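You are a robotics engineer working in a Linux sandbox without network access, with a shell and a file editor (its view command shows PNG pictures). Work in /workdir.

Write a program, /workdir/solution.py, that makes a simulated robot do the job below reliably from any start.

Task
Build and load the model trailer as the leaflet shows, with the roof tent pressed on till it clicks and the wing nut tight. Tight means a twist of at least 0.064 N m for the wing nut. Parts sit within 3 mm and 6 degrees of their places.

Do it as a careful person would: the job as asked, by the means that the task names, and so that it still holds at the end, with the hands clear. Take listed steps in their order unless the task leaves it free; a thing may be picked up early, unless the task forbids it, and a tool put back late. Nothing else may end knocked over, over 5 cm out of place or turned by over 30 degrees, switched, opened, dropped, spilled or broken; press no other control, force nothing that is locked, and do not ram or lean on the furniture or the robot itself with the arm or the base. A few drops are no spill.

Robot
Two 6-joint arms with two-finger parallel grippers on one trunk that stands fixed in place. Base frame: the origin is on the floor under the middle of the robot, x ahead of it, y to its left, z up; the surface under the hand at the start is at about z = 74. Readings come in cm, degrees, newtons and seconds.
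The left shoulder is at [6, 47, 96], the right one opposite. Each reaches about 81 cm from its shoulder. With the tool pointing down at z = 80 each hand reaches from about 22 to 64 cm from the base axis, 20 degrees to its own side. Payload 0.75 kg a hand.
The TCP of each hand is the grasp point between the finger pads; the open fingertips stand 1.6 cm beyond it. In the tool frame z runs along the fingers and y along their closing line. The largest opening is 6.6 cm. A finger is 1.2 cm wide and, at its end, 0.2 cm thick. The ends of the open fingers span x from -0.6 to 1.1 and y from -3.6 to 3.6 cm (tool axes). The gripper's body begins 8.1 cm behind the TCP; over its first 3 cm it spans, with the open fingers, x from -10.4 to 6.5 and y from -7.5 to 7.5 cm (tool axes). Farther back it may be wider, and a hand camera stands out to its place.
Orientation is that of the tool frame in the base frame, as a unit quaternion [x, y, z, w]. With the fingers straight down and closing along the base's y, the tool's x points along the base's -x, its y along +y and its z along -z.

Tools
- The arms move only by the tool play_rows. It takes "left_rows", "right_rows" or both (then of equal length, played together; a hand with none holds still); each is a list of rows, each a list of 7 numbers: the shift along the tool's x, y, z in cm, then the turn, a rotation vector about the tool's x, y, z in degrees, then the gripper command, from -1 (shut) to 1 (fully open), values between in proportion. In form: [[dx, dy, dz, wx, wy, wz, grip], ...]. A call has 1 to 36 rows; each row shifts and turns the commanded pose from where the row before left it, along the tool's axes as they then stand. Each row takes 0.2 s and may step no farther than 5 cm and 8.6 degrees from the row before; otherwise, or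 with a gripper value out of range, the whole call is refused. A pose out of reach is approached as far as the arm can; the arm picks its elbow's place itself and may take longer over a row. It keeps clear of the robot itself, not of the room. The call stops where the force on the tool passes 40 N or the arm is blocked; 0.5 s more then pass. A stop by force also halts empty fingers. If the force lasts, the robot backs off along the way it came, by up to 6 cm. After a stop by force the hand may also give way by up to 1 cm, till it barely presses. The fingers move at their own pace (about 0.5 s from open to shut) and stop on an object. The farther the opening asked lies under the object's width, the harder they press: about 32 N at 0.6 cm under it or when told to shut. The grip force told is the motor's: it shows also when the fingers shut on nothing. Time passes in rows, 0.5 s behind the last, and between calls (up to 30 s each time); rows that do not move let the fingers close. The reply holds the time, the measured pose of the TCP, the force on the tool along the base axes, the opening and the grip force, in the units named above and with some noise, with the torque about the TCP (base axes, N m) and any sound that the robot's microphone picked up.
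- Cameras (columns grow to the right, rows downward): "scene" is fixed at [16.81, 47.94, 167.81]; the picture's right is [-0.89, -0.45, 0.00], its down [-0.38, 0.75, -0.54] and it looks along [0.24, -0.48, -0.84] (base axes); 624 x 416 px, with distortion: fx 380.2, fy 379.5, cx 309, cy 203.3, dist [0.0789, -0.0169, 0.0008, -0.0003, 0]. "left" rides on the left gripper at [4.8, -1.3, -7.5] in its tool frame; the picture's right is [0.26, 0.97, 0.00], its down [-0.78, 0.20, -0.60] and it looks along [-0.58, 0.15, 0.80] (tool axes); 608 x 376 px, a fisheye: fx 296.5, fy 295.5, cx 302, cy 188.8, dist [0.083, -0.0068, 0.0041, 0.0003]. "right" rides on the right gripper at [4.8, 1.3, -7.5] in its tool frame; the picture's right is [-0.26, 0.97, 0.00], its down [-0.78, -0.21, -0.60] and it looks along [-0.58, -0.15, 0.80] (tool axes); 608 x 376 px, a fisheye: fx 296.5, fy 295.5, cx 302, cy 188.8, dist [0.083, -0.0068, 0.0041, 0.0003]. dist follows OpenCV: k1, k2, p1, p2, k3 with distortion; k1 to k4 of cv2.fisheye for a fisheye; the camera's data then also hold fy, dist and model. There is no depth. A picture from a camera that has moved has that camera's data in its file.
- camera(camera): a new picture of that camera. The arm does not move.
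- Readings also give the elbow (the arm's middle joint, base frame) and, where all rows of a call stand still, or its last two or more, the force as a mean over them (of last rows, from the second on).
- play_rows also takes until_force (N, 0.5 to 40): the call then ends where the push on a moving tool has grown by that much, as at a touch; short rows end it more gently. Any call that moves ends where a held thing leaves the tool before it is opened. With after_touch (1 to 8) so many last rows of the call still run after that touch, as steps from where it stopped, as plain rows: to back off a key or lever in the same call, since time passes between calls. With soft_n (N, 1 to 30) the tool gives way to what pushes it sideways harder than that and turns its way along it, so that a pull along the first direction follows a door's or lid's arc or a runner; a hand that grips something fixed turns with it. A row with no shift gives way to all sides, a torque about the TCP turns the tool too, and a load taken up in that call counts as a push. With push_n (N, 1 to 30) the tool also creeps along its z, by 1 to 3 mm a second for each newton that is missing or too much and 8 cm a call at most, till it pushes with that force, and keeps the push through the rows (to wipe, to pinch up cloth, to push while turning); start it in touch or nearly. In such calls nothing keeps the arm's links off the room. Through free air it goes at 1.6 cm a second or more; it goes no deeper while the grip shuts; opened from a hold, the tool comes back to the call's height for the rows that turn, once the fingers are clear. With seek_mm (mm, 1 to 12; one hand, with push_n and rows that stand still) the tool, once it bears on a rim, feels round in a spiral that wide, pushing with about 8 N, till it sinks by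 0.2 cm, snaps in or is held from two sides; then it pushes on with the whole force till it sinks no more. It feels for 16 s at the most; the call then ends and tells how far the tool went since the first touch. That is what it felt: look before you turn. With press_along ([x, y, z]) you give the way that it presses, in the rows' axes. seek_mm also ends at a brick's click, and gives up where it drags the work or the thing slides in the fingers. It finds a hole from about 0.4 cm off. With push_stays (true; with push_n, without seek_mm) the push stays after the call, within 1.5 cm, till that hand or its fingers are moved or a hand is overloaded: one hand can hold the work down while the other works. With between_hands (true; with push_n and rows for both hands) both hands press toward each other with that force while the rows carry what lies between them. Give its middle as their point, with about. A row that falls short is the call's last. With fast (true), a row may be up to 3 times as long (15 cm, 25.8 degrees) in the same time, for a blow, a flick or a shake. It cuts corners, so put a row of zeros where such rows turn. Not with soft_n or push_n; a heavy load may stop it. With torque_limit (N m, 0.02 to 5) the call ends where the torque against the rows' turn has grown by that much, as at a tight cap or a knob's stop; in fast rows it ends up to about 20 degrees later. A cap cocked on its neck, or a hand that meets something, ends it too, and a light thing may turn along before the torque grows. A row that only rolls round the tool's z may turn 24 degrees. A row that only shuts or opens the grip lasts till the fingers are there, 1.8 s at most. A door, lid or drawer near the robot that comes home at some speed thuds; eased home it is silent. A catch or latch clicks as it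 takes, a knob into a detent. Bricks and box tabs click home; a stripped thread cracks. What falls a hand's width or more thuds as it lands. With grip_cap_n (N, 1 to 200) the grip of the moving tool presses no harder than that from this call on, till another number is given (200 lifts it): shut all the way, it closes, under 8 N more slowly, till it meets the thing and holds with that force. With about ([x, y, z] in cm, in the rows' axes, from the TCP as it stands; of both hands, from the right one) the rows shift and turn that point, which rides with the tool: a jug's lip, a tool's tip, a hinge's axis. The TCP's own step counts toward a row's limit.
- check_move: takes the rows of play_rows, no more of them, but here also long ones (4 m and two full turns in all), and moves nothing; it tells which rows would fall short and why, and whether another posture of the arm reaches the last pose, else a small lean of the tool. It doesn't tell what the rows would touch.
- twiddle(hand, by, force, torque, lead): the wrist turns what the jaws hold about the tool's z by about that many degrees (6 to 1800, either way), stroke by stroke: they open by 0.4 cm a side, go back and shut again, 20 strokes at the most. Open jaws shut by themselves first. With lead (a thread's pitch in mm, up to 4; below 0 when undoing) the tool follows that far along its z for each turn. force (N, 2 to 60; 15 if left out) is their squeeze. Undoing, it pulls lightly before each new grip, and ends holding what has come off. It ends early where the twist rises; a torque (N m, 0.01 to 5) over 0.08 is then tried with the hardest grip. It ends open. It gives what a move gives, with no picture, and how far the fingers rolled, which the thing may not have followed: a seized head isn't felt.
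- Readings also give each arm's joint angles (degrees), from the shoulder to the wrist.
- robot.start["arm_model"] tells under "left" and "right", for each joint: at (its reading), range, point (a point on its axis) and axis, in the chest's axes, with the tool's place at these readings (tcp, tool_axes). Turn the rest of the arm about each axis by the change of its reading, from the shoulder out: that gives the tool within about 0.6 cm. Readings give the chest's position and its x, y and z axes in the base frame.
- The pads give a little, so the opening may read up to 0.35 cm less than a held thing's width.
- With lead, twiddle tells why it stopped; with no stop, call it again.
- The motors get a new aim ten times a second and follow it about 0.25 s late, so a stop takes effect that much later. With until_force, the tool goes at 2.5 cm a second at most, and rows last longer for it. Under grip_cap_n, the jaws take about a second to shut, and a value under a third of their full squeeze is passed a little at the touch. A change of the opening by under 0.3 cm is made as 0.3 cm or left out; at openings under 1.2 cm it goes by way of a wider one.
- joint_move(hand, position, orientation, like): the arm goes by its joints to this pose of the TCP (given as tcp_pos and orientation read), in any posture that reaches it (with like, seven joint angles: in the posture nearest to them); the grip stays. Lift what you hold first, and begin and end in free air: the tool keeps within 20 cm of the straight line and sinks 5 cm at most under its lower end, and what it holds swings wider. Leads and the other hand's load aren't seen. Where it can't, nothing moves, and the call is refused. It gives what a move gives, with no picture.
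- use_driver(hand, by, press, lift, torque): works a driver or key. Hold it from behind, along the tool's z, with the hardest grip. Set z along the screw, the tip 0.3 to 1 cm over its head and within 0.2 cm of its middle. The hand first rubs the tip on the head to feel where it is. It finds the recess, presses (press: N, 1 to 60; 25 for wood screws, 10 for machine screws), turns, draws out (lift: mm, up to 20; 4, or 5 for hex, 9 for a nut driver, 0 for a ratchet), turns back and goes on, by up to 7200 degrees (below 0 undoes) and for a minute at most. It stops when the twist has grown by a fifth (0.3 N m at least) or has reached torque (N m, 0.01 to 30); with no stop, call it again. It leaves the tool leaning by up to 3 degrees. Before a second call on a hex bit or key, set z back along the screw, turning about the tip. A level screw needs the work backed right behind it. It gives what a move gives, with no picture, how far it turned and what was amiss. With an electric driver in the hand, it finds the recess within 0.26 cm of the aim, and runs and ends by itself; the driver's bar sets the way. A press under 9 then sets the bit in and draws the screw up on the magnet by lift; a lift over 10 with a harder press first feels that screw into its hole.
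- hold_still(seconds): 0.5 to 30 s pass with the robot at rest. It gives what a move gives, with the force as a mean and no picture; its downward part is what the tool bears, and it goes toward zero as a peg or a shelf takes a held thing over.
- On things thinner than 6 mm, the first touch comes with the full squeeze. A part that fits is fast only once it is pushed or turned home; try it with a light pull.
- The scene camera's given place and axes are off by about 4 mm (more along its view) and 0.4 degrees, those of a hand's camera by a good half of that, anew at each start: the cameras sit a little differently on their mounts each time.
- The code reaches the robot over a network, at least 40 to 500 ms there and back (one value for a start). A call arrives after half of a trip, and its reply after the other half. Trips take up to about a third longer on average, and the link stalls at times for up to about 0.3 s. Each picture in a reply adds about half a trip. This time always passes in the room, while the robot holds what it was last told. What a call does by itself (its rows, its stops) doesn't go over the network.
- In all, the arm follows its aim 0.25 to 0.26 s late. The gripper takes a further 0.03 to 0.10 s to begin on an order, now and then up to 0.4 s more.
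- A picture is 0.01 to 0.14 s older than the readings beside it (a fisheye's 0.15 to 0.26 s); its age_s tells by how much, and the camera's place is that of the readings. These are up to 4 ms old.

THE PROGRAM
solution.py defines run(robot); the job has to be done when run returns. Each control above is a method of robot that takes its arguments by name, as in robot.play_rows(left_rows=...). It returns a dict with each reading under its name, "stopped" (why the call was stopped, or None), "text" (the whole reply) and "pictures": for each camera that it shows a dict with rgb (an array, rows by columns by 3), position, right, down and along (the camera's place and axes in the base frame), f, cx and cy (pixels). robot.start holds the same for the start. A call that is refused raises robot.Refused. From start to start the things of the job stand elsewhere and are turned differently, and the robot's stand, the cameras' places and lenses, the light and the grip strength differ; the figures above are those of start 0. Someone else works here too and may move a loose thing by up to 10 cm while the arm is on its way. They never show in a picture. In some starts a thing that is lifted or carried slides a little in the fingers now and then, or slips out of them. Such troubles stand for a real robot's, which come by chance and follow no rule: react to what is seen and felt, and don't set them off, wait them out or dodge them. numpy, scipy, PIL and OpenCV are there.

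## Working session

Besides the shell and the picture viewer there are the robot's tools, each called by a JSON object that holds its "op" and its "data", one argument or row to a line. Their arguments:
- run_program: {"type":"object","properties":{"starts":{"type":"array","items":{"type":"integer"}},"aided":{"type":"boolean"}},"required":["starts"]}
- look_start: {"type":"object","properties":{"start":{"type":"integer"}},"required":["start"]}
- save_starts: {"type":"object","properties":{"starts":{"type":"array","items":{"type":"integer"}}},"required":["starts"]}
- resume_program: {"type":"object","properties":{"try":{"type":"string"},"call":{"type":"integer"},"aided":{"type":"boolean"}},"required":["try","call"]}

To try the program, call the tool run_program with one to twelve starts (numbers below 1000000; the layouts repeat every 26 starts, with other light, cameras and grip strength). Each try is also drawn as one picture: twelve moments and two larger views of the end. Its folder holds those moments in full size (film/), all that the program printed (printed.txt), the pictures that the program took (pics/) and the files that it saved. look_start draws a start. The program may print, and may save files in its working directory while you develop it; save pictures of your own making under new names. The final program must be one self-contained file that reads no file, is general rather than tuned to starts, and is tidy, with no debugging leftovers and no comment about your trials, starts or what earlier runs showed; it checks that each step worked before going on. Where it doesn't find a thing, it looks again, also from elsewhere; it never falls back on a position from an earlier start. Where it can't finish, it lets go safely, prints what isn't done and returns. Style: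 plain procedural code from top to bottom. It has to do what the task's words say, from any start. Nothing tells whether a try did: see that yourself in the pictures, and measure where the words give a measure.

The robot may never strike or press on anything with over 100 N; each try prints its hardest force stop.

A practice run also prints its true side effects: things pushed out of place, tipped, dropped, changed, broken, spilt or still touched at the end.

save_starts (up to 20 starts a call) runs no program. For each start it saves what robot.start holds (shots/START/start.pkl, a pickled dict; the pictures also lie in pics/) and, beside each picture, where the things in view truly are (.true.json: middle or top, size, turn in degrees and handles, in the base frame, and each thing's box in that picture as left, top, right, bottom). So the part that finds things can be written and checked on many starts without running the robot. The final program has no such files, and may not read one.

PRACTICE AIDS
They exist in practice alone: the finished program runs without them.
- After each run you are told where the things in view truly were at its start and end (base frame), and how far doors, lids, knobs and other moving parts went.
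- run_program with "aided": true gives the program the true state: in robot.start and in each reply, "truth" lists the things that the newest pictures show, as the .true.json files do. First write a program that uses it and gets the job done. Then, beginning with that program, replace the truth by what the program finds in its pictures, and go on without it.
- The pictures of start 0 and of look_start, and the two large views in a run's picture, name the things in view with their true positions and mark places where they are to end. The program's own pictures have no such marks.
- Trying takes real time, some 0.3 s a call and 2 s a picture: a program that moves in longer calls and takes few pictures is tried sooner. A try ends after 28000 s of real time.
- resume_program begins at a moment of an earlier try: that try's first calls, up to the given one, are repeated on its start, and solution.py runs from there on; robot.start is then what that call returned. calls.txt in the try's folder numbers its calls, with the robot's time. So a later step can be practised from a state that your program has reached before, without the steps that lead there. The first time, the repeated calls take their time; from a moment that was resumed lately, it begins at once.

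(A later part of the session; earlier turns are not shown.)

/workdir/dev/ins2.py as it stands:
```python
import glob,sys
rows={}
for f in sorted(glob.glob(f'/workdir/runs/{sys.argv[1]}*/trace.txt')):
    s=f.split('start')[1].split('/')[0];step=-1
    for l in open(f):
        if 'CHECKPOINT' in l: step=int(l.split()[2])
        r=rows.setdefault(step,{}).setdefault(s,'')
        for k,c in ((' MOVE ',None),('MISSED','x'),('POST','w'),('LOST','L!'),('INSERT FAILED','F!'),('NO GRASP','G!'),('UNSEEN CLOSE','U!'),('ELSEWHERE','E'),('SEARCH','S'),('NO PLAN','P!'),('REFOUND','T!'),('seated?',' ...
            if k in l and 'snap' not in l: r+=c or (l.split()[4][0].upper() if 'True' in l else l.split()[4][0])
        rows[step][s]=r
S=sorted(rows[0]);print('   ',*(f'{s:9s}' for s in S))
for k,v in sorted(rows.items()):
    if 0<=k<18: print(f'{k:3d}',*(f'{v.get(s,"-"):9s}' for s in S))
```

{"op": "run_program", "data": {
  "starts": [158,159,160,161,162,163,164,165,166,167,168,169]
}}

```text
start 158: the program ran to its end; ended at 1902 s after 1140 calls; force stops 0; side effects: none; picture: runs/030_start158/film.png
truly, at the start (base frame, cm): model water tank middle [66.5, 32.2, 75.9], turned -159.0 degrees; model cool box middle [57.0, 27.7, 76.6], turned -90.0 degrees; model tool chest middle [57.0, 20.4, 76.4], turned -90.0 degrees; model gas bottle middle [30.0, 23.3, 77.1], turned 99.0 degrees; model fuel can middle [32.1, 41.8, 76.2], turned 117.0 degrees; model mudguard middle [41.5, 32.7, 76.0], turned -90.0 degrees; long side panel middle [33.5, 9.2, 77.0], turned -90.0 degrees; short end panel middle [38.0, -29.3, 77.0], turned -90.0 degrees; rack hoop middle [47.8, -27.3, 79.8], turned -90.0 degrees; model fuel can middle [49.0, 28.9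, 77.1], turned -90.0 degrees; model mudguard middle [31.7, 33.0, 75.6], turned -2.0 degrees; long side panel middle [33.5, -11.8, 77.0], turned -90.0 degrees; short end panel middle [33.0, -29.3, 77.0], turned -90.0 degrees; rack hoop middle [43.0, -27.3, 79.8], turned -90.0 degrees; roof rack middle [56.5, -30.8, 77.6], turned -90.0 degrees; trailer spare wheel middle [40.5, 22.7, 76.1], turned -90.0 degrees
truly, at the end (base frame, cm): model water tank middle [46.3, -3.8, 83.0], turned 91.0 degrees; model cool box middle [46.4, -9.3, 82.8], turned 91.0 degrees; model tool chest middle [46.5, -14.9, 82.6], turned -89.0 degrees; model gas bottle middle [46.2, 5.6, 82.7], turned -168.0 degrees; model fuel can middle [43.6, 3.2, 82.7], turned -89.0 degrees; model mudguard middle [54.4, -10.3, 80.4], turned -89.0 degrees; long side panel middle [40.8, -9.4, 81.9], turned -89.0 degrees; short end panel middle [46.3, 0.0, 81.9], turned -179.0 degrees; rack hoop middle [46.3, 0.0, 84.7], turned 0.0 degrees; model fuel can middle [48.9, 3.4, 82.7], turned 90.0 degrees; model mudguard middle [38.4, -10.5, 80.4], turned 90.0 degrees; long side panel middle [52.0, -9.3, 81.9], turned 91.0 degrees; short end panel middle [46.5, -18.8, 81.9], turned -180.0 degrees; rack hoop middle [46.5, -18.8, 84.7], turned -179.0 degrees; roof rack middle [46.4, -9.4, 90.2], turned -90.0 degrees; trailer spare wheel middle [46.4, -14.6, 90.1], turned 151.0 degrees
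began 17:50:40
The trailer is built: the tent clicked and the wing nut is tight.
ended 18:34:28 calls 1140 real 2628 in robot 2229 cpu 196

start 159: the program ran to its end; ended at 1650 s after 904 calls; force stops 0; side effects: none; picture: runs/030_start159/film.png
truly, at the start (base frame, cm): model water tank middle [65.6, 22.7, 76.4], turned 57.0 degrees; model cool box middle [57.0, 22.7, 76.6], turned -90.0 degrees; model tool chest middle [57.0, 15.4, 76.4], turned -90.0 degrees; model gas bottle middle [35.2, 15.9, 77.1], turned 175.0 degrees; model fuel can middle [46.7, 30.9, 77.1], turned 26.0 degrees; model mudguard middle [41.5, 27.7, 76.0], turned -90.0 degrees; long side panel middle [33.5, 4.2, 77.0], turned -90.0 degrees; short end panel middle [38.0, -34.3, 77.0], turned -90.0 degrees; rack hoop middle [47.8, -32.3, 79.8], turned -90.0 degrees; model fuel can middle [38.3, 36.9, 76.2], turned -167.0 degrees; model mudguard middle [34.7, 26.0, 76.0], turned -90.0 degrees; long side panel middle [33.5, -16.8, 77.0], turned -90.0 degrees; short end panel middle [33.0, -34.3, 77.0], turned -90.0 degrees; rack hoop middle [43.0, -32.3, 79.8], turned -90.0 degrees; roof rack middle [56.5, -35.8, 77.6], turned -90.0 degrees; trailer spare wheel middle [40.5, 17.7, 76.1], turned -90.0 degrees
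truly, at the end (base frame, cm): model water tank middle [46.3, -8.6, 83.0], turned 91.0 degrees; model cool box middle [46.5, -14.2, 82.8], turned -89.0 degrees; model tool chest middle [46.6, -19.8, 82.6], turned -89.0 degrees; model gas bottle middle [46.1, 0.7, 82.7], turned -137.0 degrees; model fuel can middle [48.9, -1.5, 82.7], turned 91.0 degrees; model mudguard middle [54.4, -15.1, 80.4], turned 91.0 degrees; long side panel middle [40.9, -14.4, 81.9], turned -88.0 degrees; short end panel middle [46.2, -4.9, 81.9], turned 1.0 degrees; rack hoop middle [46.3, -4.9, 84.7], turned 1.0 degrees; model fuel can middle [43.5, -1.6, 82.7], turned -88.0 degrees; model mudguard middle [38.5, -15.5, 80.4], turned -89.0 degrees; long side panel middle [52.0, -14.2, 81.9], turned -88.0 degrees; short end panel middle [46.7, -23.7, 81.9], turned -179.0 degrees; rack hoop middle [46.6, -23.7, 84.7], turned 1.0 degrees; roof rack middle [46.4, -14.2, 90.3], turned -89.0 degrees; trailer spare wheel middle [46.6, -19.4, 90.1], turned 137.0 degrees
began 17:51:25
The trailer is built: the tent clicked and the wing nut is tight.
ended 18:29:36 calls 904 real 2291 in robot 1941 cpu 163

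start 160: the program ran to its end; ended at 2015 s after 1276 calls; force stops 0; side effects: none; picture: runs/030_start160/film.png
truly, at the start (base frame, cm): model water tank middle [57.0, 35.2, 76.8], turned -90.0 degrees; model cool box middle [66.6, 31.6, 75.7], turned 1.0 degrees; model tool chest middle [57.0, 20.4, 76.4], turned -90.0 degrees; model gas bottle middle [49.0, 23.2, 77.1], turned -90.0 degrees; model fuel can middle [42.4, 36.0, 77.1], turned 97.0 degrees; model mudguard middle [32.0, 42.0, 75.1], turned 0.0 degrees; long side panel middle [33.5, 9.2, 77.0], turned -90.0 degrees; short end panel middle [38.0, -29.3, 77.0], turned -90.0 degrees; rack hoop middle [47.8, -27.3, 79.8], turned -90.0 degrees; model fuel can middle [45.3, 41.1, 76.2], turned -171.0 degrees; model mudguard middle [32.4, 32.5, 76.0], turned 93.0 degrees; long side panel middle [33.5, -11.8, 77.0], turned -90.0 degrees; short end panel middle [33.0, -29.3, 77.0], turned -90.0 degrees; rack hoop middle [43.0, -27.3, 79.8], turned -90.0 degrees; roof rack middle [56.5, -30.8, 77.6], turned -90.0 degrees; trailer spare wheel middle [40.5, 22.7, 76.1], turned -90.0 degrees
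truly, at the end (base frame, cm): model water tank middle [46.7, -3.8, 83.0], turned 90.0 degrees; model cool box middle [46.6, -9.3, 82.8], turned 90.0 degrees; model tool chest middle [46.6, -14.9, 82.6], turned -90.0 degrees; model gas bottle middle [46.7, 5.6, 82.7], turned -31.0 degrees; model fuel can middle [49.4, 3.4, 83.0], turned 90.0 degrees; model mudguard middle [38.5, -10.2, 80.4], turned 90.0 degrees; long side panel middle [40.9, -9.3, 81.9], turned -90.0 degrees; short end panel middle [46.7, 0.1, 81.9], turned 180.0 degrees; rack hoop middle [46.7, 0.1, 84.7], turned 179.0 degrees; model fuel can middle [44.0, 3.4, 82.7], turned -91.0 degrees; long side panel middle [52.2, -9.4, 81.9], turned -90.0 degrees; short end panel middle [46.4, -18.7, 81.9], turned 179.0 degrees; rack hoop middle [46.4, -18.8, 84.7], turned 179.0 degrees; roof rack middle [46.6, -9.4, 90.2], turned -91.0 degrees; trailer spare wheel middle [46.5, -14.6, 90.1], turned -136.0 degrees; wing nut middle [46.5, -14.6, 92.1], turned -1.0 degrees
began 17:50:00
The trailer is built: the tent clicked and the wing nut is tight.
ended 18:37:24 calls 1276 real 2844 in robot 2462 cpu 201

start 161: the program ran to its end; ended at 2085 s after 1096 calls; force stops 0; side effects: none; picture: runs/030_start161/film.png
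truly, at the start (base frame, cm): model water tank middle [73.7, 34.2, 76.6], turned -88.0 degrees; model cool box middle [67.0, 27.7, 76.6], turned -90.0 degrees; model tool chest middle [67.0, 20.4, 76.4], turned -90.0 degrees; model gas bottle middle [59.0, 23.2, 77.1], turned -90.0 degrees; model fuel can middle [58.1, 38.6, 77.1], turned -54.0 degrees; model mudguard middle [51.5, 32.7, 76.0], turned -90.0 degrees; long side panel middle [43.5, 9.2, 77.0], turned -90.0 degrees; short end panel middle [48.0, -29.3, 77.0], turned -90.0 degrees; rack hoop middle [57.8, -27.3, 79.8], turned -90.0 degrees; model fuel can middle [40.0, 33.5, 77.1], turned -157.0 degrees; model mudguard middle [44.5, 32.7, 76.0], turned -90.0 degrees; long side panel middle [43.5, -11.8, 77.0], turned -90.0 degrees; short end panel middle [43.0, -29.3, 77.0], turned -90.0 degrees; rack hoop middle [53.0, -27.3, 79.8], turned -90.0 degrees; roof rack middle [66.5, -30.8, 77.6], turned -90.0 degrees; trailer spare wheel middle [50.5, 22.7, 76.1], turned -90.0 degrees
truly, at the end (base frame, cm): model water tank middle [57.1, -4.5, 83.0], turned 67.0 degrees; model cool box middle [54.9, -9.6, 82.8], turned -113.0 degrees; model tool chest middle [52.7, -14.8, 82.6], turned 67.0 degrees; model gas bottle middle [60.8, 4.1, 82.7], turned 146.0 degrees; model fuel can middle [57.4, 3.0, 82.7], turned -113.0 degrees; model mudguard middle [61.9, -13.8, 80.4], turned -113.0 degrees; long side panel middle [49.8, -7.5, 81.9], turned -114.0 degrees; short end panel middle [58.6, -1.0, 81.9], turned 157.0 degrees; rack hoop middle [51.2, -18.3, 84.7], turned -23.0 degrees; model fuel can middle [62.4, 1.0, 82.7], turned -113.0 degrees; model mudguard middle [47.2, -7.5, 80.4], turned 67.0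 degrees; long side panel middle [60.1, -11.9, 81.9], turned -113.0 degrees; short end panel middle [51.2, -18.3, 81.9], turned -23.0 degrees; rack hoop middle [58.7, -1.0, 84.7], turned 157.0 degrees; roof rack middle [55.0, -9.7, 90.2], turned -113.0 degrees; trailer spare wheel middle [53.0, -14.4, 90.1], turned -158.0 degrees
began 17:50:34
Not done: nut
ended 18:33:53 calls 1096 real 2599 in robot 2223 cpu 194

start 162: the program ran to its end; ended at 2316 s after 1594 calls; force stops 0; side effects: none; picture: runs/030_start162/film.png
truly, at the start (base frame, cm): model water tank middle [74.1, 35.2, 76.6], turned -104.0 degrees; model cool box middle [67.0, 27.7, 76.6], turned -90.0 degrees; model tool chest middle [67.0, 20.4, 76.4], turned -90.0 degrees; model gas bottle middle [52.0, 42.0, 76.2], turned 73.0 degrees; model fuel can middle [59.8, 36.6, 77.1], turned 34.0 degrees; model mudguard middle [51.5, 32.7, 76.0], turned -90.0 degrees; long side panel middle [43.5, 9.2, 77.0], turned -90.0 degrees; short end panel middle [48.0, -29.3, 77.0], turned -90.0 degrees; rack hoop middle [57.8, -27.3, 79.8], turned -90.0 degrees; model fuel can middle [35.6, 38.3, 74.8], turned 68.0 degrees; model mudguard middle [44.5, 32.7, 76.0], turned -90.0 degrees; long side panel middle [43.5, -11.8, 77.0], turned -90.0 degrees; short end panel middle [43.0, -29.3, 77.0], turned -90.0 degrees; rack hoop middle [53.0, -27.3, 79.8], turned -90.0 degrees; roof rack middle [66.5, -30.8, 77.6], turned -90.0 degrees; trailer spare wheel middle [50.5, 22.7, 76.1], turned -90.0 degrees
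truly, at the end (base frame, cm): model water tank middle [54.7, -4.0, 83.0], turned -91.0 degrees; model cool box middle [54.6, -9.6, 82.8], turned -91.0 degrees; model tool chest middle [54.4, -15.2, 82.6], turned -92.0 degrees; model gas bottle middle [52.0, 42.0, 76.2], turned 73.0 degrees; model fuel can middle [57.7, 2.9, 82.7], turned 88.0 degrees; model mudguard middle [62.5, -10.9, 80.4], turned -92.0 degrees; long side panel middle [43.5, 9.2, 77.0], turned -90.0 degrees; short end panel middle [48.0, -29.3, 77.0], turned -90.0 degrees; rack hoop middle [57.8, -27.3, 79.8], turned -90.0 degrees; model fuel can middle [53.0, 3.4, 82.8], turned 95.0 degrees; model mudguard middle [46.6, -10.4, 80.4], turned 88.0 degrees; long side panel middle [43.5, -11.8, 77.0], turned -90.0 degrees; short end panel middle [43.0, -29.3, 77.0], turned -90.0 degrees; rack hoop middle [53.0, -27.3, 79.8], turned -90.0 degrees; roof rack middle [66.5, -30.8, 77.6], turned -90.0 degrees; trailer spare wheel middle [50.5, 22.7, 76.1], turned -90.0 degrees
began 17:50:02
Not done: can, bottle, side, side, end, end, hoop, hoop, rack, wheel, tent, nut
ended 18:42:08 calls 1594 real 3126 in robot 2717 cpu 247

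start 163: the program ran to its end; ended at 1607 s after 917 calls; force stops 0; side effects: none; picture: runs/030_start163/film.png
truly, at the start (base frame, cm): model water tank middle [65.2, 21.0, 76.5], turned 52.0 degrees; model cool box middle [57.0, 17.7, 76.6], turned -90.0 degrees; model tool chest middle [57.0, 10.4, 76.4], turned -90.0 degrees; model gas bottle middle [34.5, 11.7, 77.1], turned -11.0 degrees; model fuel can middle [32.6, 20.9, 77.1], turned 114.0 degrees; model mudguard middle [41.7, 30.4, 75.6], turned 81.0 degrees; long side panel middle [33.5, -0.8, 77.0], turned -90.0 degrees; short end panel middle [38.0, -39.3, 77.0], turned -90.0 degrees; rack hoop middle [47.8, -37.3, 79.8], turned -90.0 degrees; model fuel can middle [48.6, 31.1, 76.2], turned 146.0 degrees; model mudguard middle [32.5, 31.9, 75.1], turned -7.0 degrees; long side panel middle [33.5, -21.8, 77.0], turned -90.0 degrees; short end panel middle [33.0, -39.3, 77.0], turned -90.0 degrees; rack hoop middle [43.0, -37.3, 79.8], turned -90.0 degrees; roof rack middle [56.5, -40.8, 77.6], turned -90.0 degrees; trailer spare wheel middle [40.5, 12.7, 76.1], turned -90.0 degrees
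truly, at the end (base frame, cm): model water tank middle [46.1, -13.4, 83.0], turned -88.0 degrees; model cool box middle [46.3, -18.9, 82.8], turned 91.0 degrees; model tool chest middle [46.5, -24.5, 82.6], turned 91.0 degrees; model gas bottle middle [45.9, -3.9, 82.7], turned -40.0 degrees; model fuel can middle [48.7, -6.1, 82.7], turned 92.0 degrees; model mudguard middle [54.4, -19.7, 80.4], turned -88.0 degrees; long side panel middle [40.7, -19.0, 81.9], turned -88.0 degrees; short end panel middle [46.1, -9.5, 81.9], turned 1.0 degrees; rack hoop middle [46.1, -9.5, 84.7], turned -178.0 degrees; model fuel can middle [43.2, -6.4, 82.7], turned -88.0 degrees; model mudguard middle [38.3, -20.1, 80.4], turned -89.0 degrees; long side panel middle [51.9, -18.7, 81.9], turned -88.0 degrees; short end panel middle [46.6, -28.3, 81.9], turned -178.0 degrees; rack hoop middle [46.6, -28.3, 84.7], turned 2.0 degrees; roof rack middle [46.3, -18.9, 90.2], turned -88.0 degrees; trailer spare wheel middle [46.5, -24.0, 90.1], turned 97.0 degrees
began 17:51:27
Not done: nut
ended 18:27:38 calls 917 real 2172 in robot 1810 cpu 174

start 164: the program ran to its end; ended at 1725 s after 962 calls; force stops 0; side effects: none; picture: runs/030_start164/film.png
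truly, at the start (base frame, cm): model water tank middle [63.8, 34.4, 76.6], turned -13.0 degrees; model cool box middle [64.6, 24.6, 76.2], turned 10.0 degrees; model tool chest middle [57.0, 20.4, 76.4], turned -90.0 degrees; model gas bottle middle [33.5, 41.9, 76.2], turned 90.0 degrees; model fuel can middle [46.7, 40.9, 76.7], turned -77.0 degrees; model mudguard middle [41.5, 32.7, 76.0], turned -90.0 degrees; long side panel middle [33.5, 9.2, 77.0], turned -90.0 degrees; short end panel middle [38.0, -29.3, 77.0], turned -90.0 degrees; rack hoop middle [47.8, -27.3, 79.8], turned -90.0 degrees; model fuel can middle [49.0, 28.9, 77.1], turned -90.0 degrees; model mudguard middle [29.8, 27.1, 75.6], turned -49.0 degrees; long side panel middle [33.5, -11.8, 77.0], turned -90.0 degrees; short end panel middle [33.0, -29.3, 77.0], turned -90.0 degrees; rack hoop middle [43.0, -27.3, 79.8], turned -90.0 degrees; roof rack middle [56.5, -30.8, 77.6], turned -90.0 degrees; trailer spare wheel middle [40.5, 22.7, 76.1], turned -90.0 degrees
truly, at the end (base frame, cm): model water tank middle [46.1, -3.8, 83.0], turned -91.0 degrees; model cool box middle [46.1, -9.4, 82.8], turned -90.0 degrees; model tool chest middle [46.1, -14.9, 82.6], turned 89.0 degrees; model gas bottle middle [46.3, 5.6, 82.7], turned -120.0 degrees; model fuel can middle [43.5, 3.4, 82.7], turned 89.0 degrees; model mudguard middle [38.1, -10.2, 80.4], turned -91.0 degrees; long side panel middle [40.5, -9.3, 81.9], turned -90.0 degrees; short end panel middle [46.2, 0.1, 81.9], turned 179.0 degrees; rack hoop middle [46.2, 0.0, 84.7], turned -1.0 degrees; model fuel can middle [48.9, 3.4, 82.7], turned -91.0 degrees; long side panel middle [51.7, -9.5, 81.9], turned 90.0 degrees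; short end panel middle [46.0, -18.7, 81.9], turned 179.0 degrees; rack hoop middle [46.0, -18.8, 84.7], turned 179.0 degrees; roof rack middle [46.1, -9.3, 90.2], turned -91.0 degrees; trailer spare wheel middle [46.0, -14.5, 90.1], turned 86.0 degrees; wing nut middle [46.0, -14.5, 92.1], turned 4.0 degrees
began 17:51:31
The trailer is built: the tent clicked and the wing nut is tight.
ended 18:31:31 calls 962 real 2400 in robot 2043 cpu 170

start 165: the program ran to its end; ended at 1973 s after 1063 calls; force stops 0; side effects: none; picture: runs/030_start165/film.png
truly, at the start (base frame, cm): model water tank middle [64.8, 33.8, 76.5], turned -74.0 degrees; model cool box middle [57.0, 27.7, 76.6], turned -90.0 degrees; model tool chest middle [57.0, 20.4, 76.4], turned -90.0 degrees; model gas bottle middle [49.0, 23.2, 77.1], turned -90.0 degrees; model fuel can middle [42.2, 36.5, 77.1], turned -14.0 degrees; model mudguard middle [35.0, 41.0, 75.1], turned 5.0 degrees; long side panel middle [33.5, 9.2, 77.0], turned -90.0 degrees; short end panel middle [38.0, -29.3, 77.0], turned -90.0 degrees; rack hoop middle [47.8, -27.3, 79.8], turned -90.0 degrees; model fuel can middle [32.9, 22.7, 77.1], turned -106.0 degrees; model mudguard middle [34.5, 32.7, 76.0], turned -90.0 degrees; long side panel middle [33.5, -11.8, 77.0], turned -90.0 degrees; short end panel middle [33.0, -29.3, 77.0], turned -90.0 degrees; rack hoop middle [43.0, -27.3, 79.8], turned -90.0 degrees; roof rack middle [56.5, -30.8, 77.6], turned -90.0 degrees; trailer spare wheel middle [40.5, 22.7, 76.1], turned -90.0 degrees
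truly, at the end (base frame, cm): model water tank middle [46.3, -3.8, 83.0], turned -90.0 degrees; model cool box middle [46.4, -9.3, 82.8], turned 91.0 degrees; model tool chest middle [46.4, -14.8, 82.6], turned -90.0 degrees; model gas bottle middle [46.3, 5.6, 82.7], turned -59.0 degrees; model fuel can middle [43.6, 3.4, 82.7], turned 90.0 degrees; model mudguard middle [38.3, -10.3, 80.4], turned 90.0 degrees; long side panel middle [40.7, -9.3, 81.9], turned -90.0 degrees; short end panel middle [46.2, 0.1, 81.9], turned -179.0 degrees; rack hoop middle [46.3, 0.1, 84.7], turned 0.0 degrees; model fuel can middle [48.9, 3.3, 82.7], turned 90.0 degrees; model mudguard middle [54.3, -10.2, 80.4], turned -90.0 degrees; long side panel middle [51.9, -9.2, 81.9], turned -89.0 degrees; short end panel middle [46.4, -18.7, 81.9], turned -180.0 degrees; rack hoop middle [46.3, -18.7, 84.7], turned -180.0 degrees; roof rack middle [46.3, -9.4, 90.2], turned -90.0 degrees; trailer spare wheel middle [46.3, -14.6, 90.1], turned 151.0 degrees
began 17:50:38
The trailer is built: the tent clicked and the wing nut is tight.
ended 18:34:54 calls 1063 real 2656 in robot 2284 cpu 183

start 166: the program ran to its end; ended at 2419 s after 1089 calls; force stops 0; side effects: none; picture: runs/030_start166/film.png
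truly, at the start (base frame, cm): model water tank middle [57.0, 35.2, 76.8], turned -90.0 degrees; model cool box middle [66.6, 25.5, 75.7], turned 134.0 degrees; model tool chest middle [57.0, 20.4, 76.4], turned -90.0 degrees; model gas bottle middle [49.0, 23.2, 77.1], turned -90.0 degrees; model fuel can middle [49.9, 38.4, 77.1], turned -15.0 degrees; model mudguard middle [43.2, 39.9, 75.6], turned 60.0 degrees; long side panel middle [33.5, 9.2, 77.0], turned -90.0 degrees; short end panel middle [38.0, -29.3, 77.0], turned -90.0 degrees; rack hoop middle [47.8, -27.3, 79.8], turned -90.0 degrees; model fuel can middle [28.5, 42.0, 74.8], turned 41.0 degrees; model mudguard middle [31.2, 30.2, 75.6], turned 23.0 degrees; long side panel middle [33.5, -11.8, 77.0], turned -90.0 degrees; short end panel middle [33.0, -29.3, 77.0], turned -90.0 degrees; rack hoop middle [43.0, -27.3, 79.8], turned -90.0 degrees; roof rack middle [56.5, -30.8, 77.6], turned -90.0 degrees; trailer spare wheel middle [40.5, 22.7, 76.1], turned -90.0 degrees
truly, at the end (base frame, cm): model water tank middle [46.6, -3.9, 83.0], turned 92.0 degrees; model cool box middle [46.8, -9.4, 82.8], turned 91.0 degrees; model tool chest middle [46.9, -14.9, 82.6], turned -89.0 degrees; model gas bottle middle [46.5, 5.6, 82.7], turned 46.0 degrees; model fuel can middle [49.3, 3.2, 82.7], turned 91.0 degrees; model mudguard middle [38.7, -10.5, 80.4], turned -89.0 degrees; long side panel middle [41.2, -9.5, 81.9], turned -89.0 degrees; short end panel middle [46.6, 0.0, 81.9], turned -180.0 degrees; rack hoop middle [46.7, 0.0, 84.7], turned 1.0 degrees; model fuel can middle [43.9, 3.3, 82.7], turned -89.0 degrees; model mudguard middle [54.8, -10.3, 80.4], turned -89.0 degrees; long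 side panel middle [52.3, -9.3, 81.9], turned 91.0 degrees; short end panel middle [46.9, -18.8, 81.9], turned -179.0 degrees; rack hoop middle [46.8, -18.9, 84.7], turned -179.0 degrees; roof rack middle [46.7, -9.4, 90.2], turned -90.0 degrees; trailer spare wheel middle [46.8, -14.7, 90.1], turned 136.0 degrees
began 17:50:01
The trailer is built: the tent clicked and the wing nut is tight.
ended 18:41:14 calls 1089 real 3073 in robot 2700 cpu 193

start 167: the program ran to its end; ended at 1891 s after 1050 calls; force stops 0; side effects: none; picture: runs/030_start167/film.png
truly, at the start (base frame, cm): model water tank middle [66.0, 25.5, 75.9], turned 97.0 degrees; model cool box middle [65.0, 17.1, 76.2], turned -135.0 degrees; model tool chest middle [57.0, 10.4, 76.4], turned -90.0 degrees; model gas bottle middle [26.8, 24.0, 75.1], turned 92.0 degrees; model fuel can middle [37.5, 27.4, 77.1], turned 78.0 degrees; model mudguard middle [41.5, 22.7, 76.0], turned -90.0 degrees; long side panel middle [33.5, -0.8, 77.0], turned -90.0 degrees; short end panel middle [38.0, -39.3, 77.0], turned -90.0 degrees; rack hoop middle [47.8, -37.3, 79.8], turned -90.0 degrees; model fuel can middle [49.0, 18.9, 77.1], turned -90.0 degrees; model mudguard middle [30.7, 30.6, 75.6], turned 120.0 degrees; long side panel middle [33.5, -21.8, 77.0], turned -90.0 degrees; short end panel middle [33.0, -39.3, 77.0], turned -90.0 degrees; rack hoop middle [43.0, -37.3, 79.8], turned -90.0 degrees; roof rack middle [56.5, -40.8, 77.6], turned -90.0 degrees; trailer spare wheel middle [40.5, 12.7, 76.1], turned -90.0 degrees
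truly, at the end (base frame, cm): model water tank middle [50.4, -11.9, 83.0], turned 91.0 degrees; model cool box middle [50.5, -17.4, 82.8], turned 91.0 degrees; model tool chest middle [50.6, -23.0, 82.6], turned 91.0 degrees; model gas bottle middle [50.3, -2.4, 82.7], turned -83.0 degrees; model fuel can middle [47.6, -4.8, 82.7], turned -90.0 degrees; model mudguard middle [58.5, -18.4, 80.4], turned -89.0 degrees; long side panel middle [44.9, -17.5, 81.9], turned -89.0 degrees; short end panel middle [50.3, -8.1, 81.9], turned -179.0 degrees; rack hoop middle [50.4, -8.1, 84.7], turned 1.0 degrees; model fuel can middle [53.1, -4.7, 82.7], turned 90.0 degrees; model mudguard middle [42.5, -18.6, 80.4], turned 91.0 degrees; long side panel middle [56.1, -17.4, 81.9], turned 91.0 degrees; rack hoop middle [50.6, -26.9, 84.7], turned 1.0 degrees; roof rack middle [50.5, -17.5, 90.2], turned -90.0 degrees; trailer spare wheel middle [50.5, -22.7, 90.1], turned 149.0 degrees; wing nut middle [50.5, -22.7, 92.1], turned -14.0 degrees
began 17:50:02
The trailer is built: the tent clicked and the wing nut is tight.
ended 18:33:25 calls 1050 real 2603 in robot 2272 cpu 169

start 168: the program ran to its end; ended at 2070 s after 1288 calls; force stops 0; side effects: none; picture: runs/030_start168/film.png
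truly, at the start (base frame, cm): model water tank middle [57.0, 35.2, 76.8], turned -90.0 degrees; model cool box middle [66.8, 30.3, 75.7], turned 173.0 degrees; model tool chest middle [57.0, 20.4, 76.4], turned -90.0 degrees; model gas bottle middle [49.0, 23.2, 77.1], turned -90.0 degrees; model fuel can middle [26.4, 36.2, 74.8], turned 125.0 degrees; model mudguard middle [31.5, 29.9, 75.6], turned 179.0 degrees; long side panel middle [33.5, 9.2, 77.0], turned -90.0 degrees; short end panel middle [38.0, -29.3, 77.0], turned -90.0 degrees; rack hoop middle [47.8, -27.3, 79.8], turned -90.0 degrees; model fuel can middle [35.5, 22.8, 77.1], turned 95.0 degrees; model mudguard middle [34.6, 40.8, 75.6], turned 81.0 degrees; long side panel middle [33.5, -11.8, 77.0], turned -90.0 degrees; short end panel middle [33.0, -29.3, 77.0], turned -90.0 degrees; rack hoop middle [43.0, -27.3, 79.8], turned -90.0 degrees; roof rack middle [56.5, -30.8, 77.6], turned -90.0 degrees; trailer spare wheel middle [40.5, 22.7, 76.1], turned -90.0 degrees
truly, at the end (base frame, cm): model water tank middle [44.3, -4.5, 83.3], turned 100.0 degrees; model cool box middle [45.2, -9.7, 82.8], turned 100.0 degrees; model tool chest middle [46.1, -15.3, 82.6], turned -80.0 degrees; model gas bottle middle [42.7, 4.9, 82.7], turned -128.0 degrees; model fuel can middle [40.4, 2.3, 82.7], turned -80.0 degrees; model mudguard middle [53.2, -9.5, 80.4], turned 99.0 degrees; long side panel middle [39.6, -10.7, 81.9], turned -80.0 degrees; short end panel middle [43.5, -0.6, 81.9], turned -170.0 degrees; rack hoop middle [46.6, -19.1, 84.7], turned 10.0 degrees; model fuel can middle [45.7, 3.1, 82.7], turned -80.0 degrees; model mudguard middle [37.4, -12.2, 80.4], turned -80.0 degrees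; long side panel middle [50.6, -8.9, 81.9], turned 100.0 degrees; short end panel middle [46.7, -19.1, 81.9], turned 9.0 degrees; rack hoop middle [43.6, -0.6, 84.7], turned 9.0 degrees; roof rack middle [45.1, -9.9, 90.2], turned -81.0 degrees; trailer spare wheel middle [45.9, -15.0, 90.1], turned 9.0 degrees
began 17:51:29
The trailer is built: the tent clicked and the wing nut is tight.
ended 18:39:45 calls 1288 real 2897 in robot 2497 cpu 211

start 169: the program ran to its end; ended at 1884 s after 1026 calls; force stops 0; side effects: none; picture: runs/030_start169/film.png
truly, at the start (base frame, cm): model water tank middle [57.0, 35.2, 76.8], turned -90.0 degrees; model cool box middle [66.7, 28.3, 75.7], turned -151.0 degrees; model tool chest middle [57.0, 20.4, 76.4], turned -90.0 degrees; model gas bottle middle [44.6, 40.6, 76.2], turned -83.0 degrees; model fuel can middle [49.0, 35.7, 77.1], turned -90.0 degrees; model mudguard middle [39.8, 41.8, 75.6], turned 82.0 degrees; long side panel middle [33.5, 9.2, 77.0], turned -90.0 degrees; short end panel middle [38.0, -29.3, 77.0], turned -90.0 degrees; rack hoop middle [47.8, -27.3, 79.8], turned -90.0 degrees; model fuel can middle [49.0, 28.9, 77.1], turned -90.0 degrees; model mudguard middle [29.4, 36.2, 75.6], turned -79.0 degrees; long side panel middle [33.5, -11.8, 77.0], turned -90.0 degrees; short end panel middle [33.0, -29.3, 77.0], turned -90.0 degrees; rack hoop middle [43.0, -27.3, 79.8], turned -90.0 degrees; roof rack middle [56.5, -30.8, 77.6], turned -90.0 degrees; trailer spare wheel middle [40.5, 22.7, 76.1], turned -90.0 degrees
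truly, at the end (base frame, cm): model water tank middle [46.7, -3.0, 83.0], turned 92.0 degrees; model cool box middle [46.9, -8.5, 82.8], turned 92.0 degrees; model tool chest middle [47.1, -14.1, 82.6], turned -88.0 degrees; model gas bottle middle [46.2, 6.4, 82.7], turned -174.0 degrees; model fuel can middle [43.7, 4.1, 82.7], turned 93.0 degrees; model mudguard middle [38.9, -9.9, 80.4], turned -88.0 degrees; long side panel middle [41.3, -8.7, 81.9], turned -87.0 degrees; short end panel middle [46.5, 0.9, 81.9], turned -178.0 degrees; rack hoop middle [46.5, 0.9, 84.7], turned -178.0 degrees; model fuel can middle [49.1, 4.2, 82.7], turned -88.0 degrees; short end panel middle [47.3, -17.9, 81.9], turned -178.0 degrees; rack hoop middle [47.2, -18.0, 84.7], turned -178.0 degrees; roof rack middle [46.9, -8.5, 90.3], turned -88.0 degrees; trailer spare wheel middle [47.0, -13.8, 90.1], turned 112.0 degrees; wing nut middle [47.1, -13.7, 92.1], turned 4.0 degrees; model roof tent middle [46.8, -4.9, 90.1], turned -88.0 degrees
began 17:50:40
The trailer is built: the tent clicked and the wing nut is tight.
ended 18:34:06 calls 1026 real 2606 in robot 2221 cpu 184
```

```bash
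cd /workdir/dev; python3 ins2.py 030 | cut -c1-330
```

```text
    158       159       160       161       162       163       164       165       166       167       168       169      
  0 ddlRxwxxxw? ddlR?     ddlU!SlR? ddlU!SlR? dddlRxwx? lR?       ddlR?     ddlR?     ddlR?     lRxw?     ddlRxw?   ddlR?    
  1 L?        L?        Lxwxxxwxxxxx? ddlR?     ddlR?     ddlRxw?   L?        L?        Lxw?      lR?       Lxwxxxwx? L?       
  2 Lxw?      lR?       L?        lR?       lR?       lR?       L?        L?        Lxwx?     lSlR?     L?        Lxw?     
  3 lR?       lR?       lR?       lR?       lRxwx?    lR?       L?        lR?       Lxw?      lG!lG!lR? lR?       lRxw?    
  4 lR?       lR??      lRxw?     lRxw?     lR?       lRxw?     lRxw?     lR??      lR??      lR?       lR?       lR?      
  5 Lxw?      L?        Lxw?      Lxwxx?    Lxw?      lR?       L?        L?        Lxwxx?    lR?       L?        L?       
  6 L?        L?        Lxwx?     L?        Lxwxxxwxxxxxxw??LxwxxxwxxxxxxwxxF!LxwxxxwxxxxxxwxxF!LxwxxxwxxxxxxwxxF!LxwxxxwxxxxxxwxxF!LG!LSSSSSSSlG!lSlU!S L?        L?        L?        lL??      L?        lL?       L?       
  7 Lxw?      L?        L?        L?        -         R?        L?        L?        L?        lLxw???   Lxw?      L?       
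  8 Rw?       Rw?       Rwxxxwx?  Rwxxxwxx? -         Rw?       Rw?       Rwxxxwx?  Rw?       Rw?       Rw?       Rwxxxwxx?
  9 Rwxx?     Rw?       Rw?       Lw?       -         Rw?       Rw?       Rwx?      Rw?       Rw?       Rwxxxw?   Rw?      
 10 Rw?       Rwx?      Rw?       ddRw?     -         Rw?       Rw?       Rw?       Rwx?      Rwxxxw?   Rwxxxwxxx? Rwx?     
 11 Rw?       Rw?       Rw?       Rw?       -         Rw?       Rwxx?     Rw?       Rw?       Rw?       Rwx?      Rw?      
 12 Rwx??     Rw?       Rw??      Rwx?      -         Rw?       Rwx?      Rw?       Rw?       Rw?       Rwx?      Rwxxxwx? 
 13 Rwxxxwx?  Rwxx?     Rwx?      RU!Rw?    -         Rwx?      Rwxx?     Rwxxxw?   Rw?       Rw??      Rwxxxwx?  Rwx?     
 14 Rwx?      Rw?       Rw?       dddRw?    -         Rw?       Rwxx?     Rwxxxw?   Rwxx?     Rw?       Rwxx??    Rw?      
 15 lRxwxxxw? lR?       lRxwxxxw? lRxwx?    -         lR?       lR?       lRxwx?    lRxw?     R?        L?        lR?      
 16 R?        R?        R?        R?        -         R?        R?        R?        Rxw?      R?        R?        R?       
 17 lRn?      lRn?      lRn?      nP!       -         lR???????????????? lRn?      lRn?      lRn?      lRn?      lRn?      lRn?     
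```

```bash
cd /workdir/runs; awk '/CHECKPOINT 17 /,0' 030_start163/trace.txt | cut -c1-190 | head -120
```

```text
[801] CHECKPOINT 17 time 1370.80 real 1941.91
[801]   plan 4.80 [2, 0] 0
[801] MOVE nut 1 left False 3.02 lean 0.98 0.00 [-0.   -0.1   2.76] [27.18  0.74 73.94] 1370.80
[804]    sight nut 1 0.79 52.40 [ 0.07  0.04 -0.06  1.1   0.62  1.62]
[807]    sight nut 1 0.72 55.96 [-0.01  0.01 -0.01  0.17  0.05  0.11]
[810]    in [ 0.   -0.02  0.01  0.1   0.12 -0.  ]
[811]    shut 2.87 3.02 32.90
[814]    load nut 1 0.65 46.31 [-0.02  0.01 -0.11 -0.38  0.4  -0.19]
[816]    down [ 0.01 -0.17 -0.05 -0.49 -0.17 -0.07]
[820]   plan 0.30 [0] 0
[820] MOVE nut 1 right True 3.02 lean 0.00 0.00 [-0.   -0.1   2.11] [ 46.86 -24.25  91.48] 1409.20
[823]    sight nut 1 0.76 52.48 [-0.02 -0.24 -0.03 -0.34  0.97  0.21]
[826]    sight nut 1 0.83 65.85 [-0.01 -0.03  0.01  0.48 -0.25 -0.28]
[828]    in [-0.02 -0.04  0.09 -0.14 -0.02 -0.14]
[829]    shut 2.87 3.02 32.50
[833]    load nut 1 0.74 53.73 [-0.01 -0.   -0.08 -0.78  0.83  0.47]
[833]    trailer 0.65 856.03 [ 0.07  0.05  0.08 -0.36 -0.02  0.16]
[833]     carrier 0.70 390.35 [ 0.01  0.03  0.    0.31 -0.07 -0.07]
[836]    load nut 1 0.66 47.63 [-0.01  0.    0.05  0.62  0.54  0.22]
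[836]    trailer 0.68 882.60 [-0.04 -0.01  0.03 -0.29  0.27  0.12]
[836]     carrier 0.71 384.93 [ 0.    0.04  0.01  0.35 -0.01 -0.05]
[836]   over 1.23 [ 0.   -0.02  1.12  0.76  0.64 -0.1 ]
[838]   ready 0 0.06 [ 0.03 -0.06  1.05 -0.17 -0.08  0.27]
[839]   lowered 0.69 [-0.06  0.13  0.8   0.29  0.18 -0.25] [2.0, 1.1, 2.8]
[840]   lowered 0.30 [-0.11  0.17  0.65  0.41  0.3  -0.24] [0.9, -0.2, 11.0]
[841]    load nut 1 0.62 44.99 [ 0.01 -0.03 -0.03 -0.01 -0.2  -0.66]
[841]    trailer 0.69 885.54 [ 0.04 -0.04 -0.04 -0.5  -0.17 -0.05]
[841]     carrier 0.74 386.65 [ 0.01  0.04  0.02  0.36 -0.14  0.05]
[841]   in? 0.22 0.69 [-0.11  0.19  0.69 -0.12  0.36  0.42]
[846]    trailer 0.67 594.24 [-0.21 -0.18  0.04 -0.14  0.56  0.03]
[846]     carrier 0.83 328.84 [ 0.01  0.03  0.    0.19  0.02 -0.04]
[846]    sight nut 1 0.26 21.82 [-0.   -0.07  0.06 -1.66 -2.21  3.41]
[846]   stroke 0 [0.1  0.15 0.56] -30.00 -0.04 1463.90
[849]    regrip 0.00 [ 0.02  0.08 -0.11 -0.18 -0.04  0.26]
[854]    trailer 0.67 758.82 [ 0.01  0.03 -0.11 -0.02  0.31 -0.11]
[854]     carrier 0.79 374.84 [ 0.02  0.03  0.02  0.11 -0.06 -0.07]
[854]    sight nut 1 0.32 21.38 [ 0.32 -0.22 -0.    0.5  -0.1  -0.84]
[854]    sight nut 1 0.28 16.64 [-0.03  0.07 -0.02  0.43  0.43 -0.52]
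[854]   seated? 0 0.56 [ 0.    0.    0.56 -0.    0.    0.  ]
[856]    trailer 0.72 826.63 [ 0.03  0.23  0.08  0.09 -0.49  0.03]
[856]     carrier 0.80 391.33 [ 0.    0.01  0.02  0.11  0.03 -0.06]
[856]    sight nut 1 0.31 14.42 [ 0.39  0.17 -0.04 -0.22  0.04 -0.31]
[856]    sight nut 1 0.28 12.91 [ 0.35  0.17 -0.   -0.13  0.03 -1.23]
[856]   seated? 0 0.56 [0.   0.   0.56 0.   0.   0.  ]
[858]    trailer 0.66 1031.74 [-0.12 -0.18  0.   -0.29  0.29  0.04]
[858]     carrier 0.69 486.33 [ 0.01  0.01  0.03  0.27 -0.1   0.05]
[858]    sight nut 1 0.35 21.86 [ 0.28  0.14  0.06 -0.12  0.44 -1.54]
[858]    sight nut 1 0.31 18.06 [ 0.08  0.14 -0.01  0.48  0.11 -0.24]
[858]   seated? 0 0.56 [ 0.   -0.    0.56  0.   -0.    0.  ]
[860]    trailer 0.64 943.64 [ 0.18 -0.15 -0.05 -0.44 -0.33  0.02]
[860]     carrier 0.74 463.57 [ 0.02  0.02  0.02  0.21 -0.15  0.05]
[860]    sight nut 1 0.27 17.41 [ 0.05  0.02  0.01  0.01 -0.14 -0.16]
[860]    sight nut 1 0.28 16.01 [ 0.   -0.26 -0.03  0.26  0.32 -0.93]
[860]   seated? 0 0.56 [0.   0.   0.56 0.   0.   0.  ]
[865]    trailer 0.64 629.18 [-0.13  0.04 -0.01  0.11  0.43  0.12]
[865]     carrier 0.81 348.99 [ 0.01  0.04  0.01  0.12 -0.04 -0.08]
[865]    sight nut 1 0.31 25.41 [ 0.26 -0.23  0.   -2.23 -0.81  0.7 ]
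[865]   stroke 0 [ 0.05 -0.03  0.58] -29.80 -0.03 1501.20
[868]    regrip 0.00 [ 0.07  0.02  0.25 -0.26  0.3   0.04]
[873]    trailer 0.68 780.57 [-0.05 -0.08 -0.12 -0.34  0.4  -0.09]
[873]     carrier 0.81 381.31 [ 0.03  0.04 -0.    0.21 -0.08 -0.02]
[873]    sight nut 1 0.33 22.15 [ 0.03  0.22  0.03 -0.2   0.29  0.77]
[873]    sight nut 1 0.28 16.91 [ 0.05  0.02 -0.01 -0.51 -0.13 -1.44]
[873]   seated? 0 0.58 [ 0.   -0.    0.58 -0.    0.    0.  ]
[875]    trailer 0.70 788.07 [ 0.03  0.24  0.1   0.09 -0.39 -0.17]
[875]     carrier 0.78 381.83 [ 0.01  0.01  0.03  0.09  0.02 -0.06]
[875]    sight nut 1 0.29 13.34 [ 0.36  0.24 -0.02 -0.33  0.03  0.12]
[875]    sight nut 1 0.25 11.45 [ 0.33  0.22  0.01 -0.   -0.06  0.02]
[875]   seated? 0 0.58 [ 0.   -0.    0.58 -0.   -0.    0.  ]
[877]    trailer 0.64 1005.53 [-0.11 -0.16  0.02 -0.26  0.21  0.19]
[877]     carrier 0.71 500.99 [ 0.01  0.    0.03  0.3  -0.1   0.02]
[877]    sight nut 1 0.28 17.74 [-0.26  0.03 -0.02  0.44 -0.08  0.91]
[877]    sight nut 1 0.30 14.84 [-0.19  0.01 -0.01  0.1   0.14  2.26]
[877]   seated? 0 0.58 [ 0.   -0.    0.58  0.   -0.   -0.  ]
[879]    trailer 0.63 911.55 [ 0.21 -0.12 -0.13 -0.14 -0.18  0.07]
[879]     carrier 0.69 449.43 [ 0.01  0.04  0.06  0.19 -0.16  0.02]
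[879]    sight nut 1 0.23 14.49 [ 0.11  0.06  0.02 -0.1  -0.53 -0.96]
[879]    sight nut 1 0.27 15.62 [-0.15 -0.06 -0.03  0.41  0.07  0.33]
[879]   seated? 0 0.58 [-0.   -0.    0.58 -0.    0.   -0.  ]
[884]    trailer 0.67 651.94 [-0.15 -0.01 -0.   -0.52  0.26 -0.02]
[884]     carrier 0.83 351.57 [ 0.01  0.02 -0.    0.16  0.   -0.04]
[884]    sight nut 1 0.28 23.06 [ 0.06 -0.01 -0.01 -1.29 -2.42 -1.89]
[884]   stroke 0 [ 0.1  -0.09  0.55] -29.80 -0.04 1538.50
[886]    regrip 0.00 [ 0.1  -0.05  0.04 -0.12  0.04 -0.08]
[891]    trailer 0.68 774.05 [-0.05 -0.02 -0.09  0.05  0.34  0.04]
[891]     carrier 0.83 393.38 [ 0.04  0.04 -0.02  0.21 -0.07 -0.01]
[891]    sight nut 1 0.25 16.81 [ 0.35 -0.1   0.01  0.14  0.72 -0.48]
[891]    sight nut 1 0.35 20.82 [ 0.04  0.41  0.06 -0.56 -0.27  1.18]
[891]   seated? 0 0.55 [ 0.    0.    0.55 -0.    0.    0.  ]
[893]    trailer 0.69 781.39 [ 0.04  0.18  0.09 -0.08 -0.35 -0.2 ]
[893]     carrier 0.79 389.27 [ 0.01  0.02  0.03  0.1   0.02 -0.06]
[893]    sight nut 1 0.20 9.50 [-0.15 -0.04  0.    0.07 -0.09  0.68]
[893]    sight nut 1 0.26 14.12 [ 0.03  0.34  0.02  0.01 -0.2   1.82]
[893]   seated? 0 0.55 [ 0.    0.    0.55 -0.    0.    0.  ]
[895]    trailer 0.65 1006.50 [-0.07 -0.15  0.01 -0.33  0.19  0.28]
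[895]     carrier 0.68 475.36 [ 0.    0.    0.03  0.19 -0.1   0.03]
[895]    sight nut 1 0.25 15.96 [ 0.04 -0.05  0.01  0.62 -0.05  1.97]
[895]    sight nut 1 0.30 17.67 [-0.12  0.01 -0.   -0.31 -0.16 -0.92]
[895]   seated? 0 0.55 [ 0.   -0.    0.55  0.    0.   -0.  ]
[897]    trailer 0.65 962.47 [ 0.13 -0.14 -0.04 -0.35 -0.26 -0.16]
[897]     carrier 0.75 466.54 [ 0.02  0.01  0.02  0.15 -0.12  0.02]
[897]    sight nut 1 0.28 17.15 [ 0.37 -0.04  0.05 -0.61  0.1  -0.22]
[897]    sight nut 1 0.25 14.39 [-0.15  0.03 -0.02 -0.15 -0.01  0.15]
[897]   seated? 0 0.55 [ 0.   -0.    0.55 -0.    0.    0.  ]
[902]    trailer 0.66 639.59 [-0.14  0.03 -0.01 -0.09  0.56  0.09]
[902]     carrier 0.83 369.43 [ 0.02  0.03 -0.    0.19 -0.04 -0.06]
[902]    sight nut 1 0.30 24.45 [-0.08  0.09 -0.02 -0.14  1.27  0.99]
[902]   stroke 0 [ 0.03 -0.04  0.58] -29.30 0.00 1573.50
[904]    regrip 0.00 [-0.07  0.05  0.04 -0.15 -0.13 -0.17]
[909]    trailer 0.69 832.40 [ 0.01 -0.01 -0.14 -0.02  0.09  0.1 ]
[909]     carrier 0.85 426.23 [ 0.02  0.03 -0.01  0.17 -0.01 -0.03]
[909]    sight nut 1 0.28 18.54 [ 0.15 -0.02 -0.    0.29 -1.02 -0.35]
[909]    sight nut 1 0.26 15.21 [-0.09  0.07 -0.01 -0.3   0.01 -0.36]
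[909]   seated? 0 0.58 [ 0.    0.    0.58 -0.   -0.   -0.  ]
[911]    trailer 0.71 802.08 [-0.01  0.18  0.16  0.03 -0.32 -0.15]
[911]     carrier 0.78 385.62 [ 0.01  0.01  0.03  0.08  0.01 -0.07]
[911]    sight nut 1 0.19 9.09 [ 0.08  0.34 -0.    0.01 -0.34  0.31]
[911]    sight nut 1 0.27 12.54 [ 0.03  0.36 -0.   -0.07 -0.11  0.78]
[911]   seated? 0 0.58 [ 0.    0.    0.58 -0.    0.   -0.  ]
[913]    trailer 0.65 987.43 [-0.09 -0.15 -0.03 -0.39  0.26  0.12]
```

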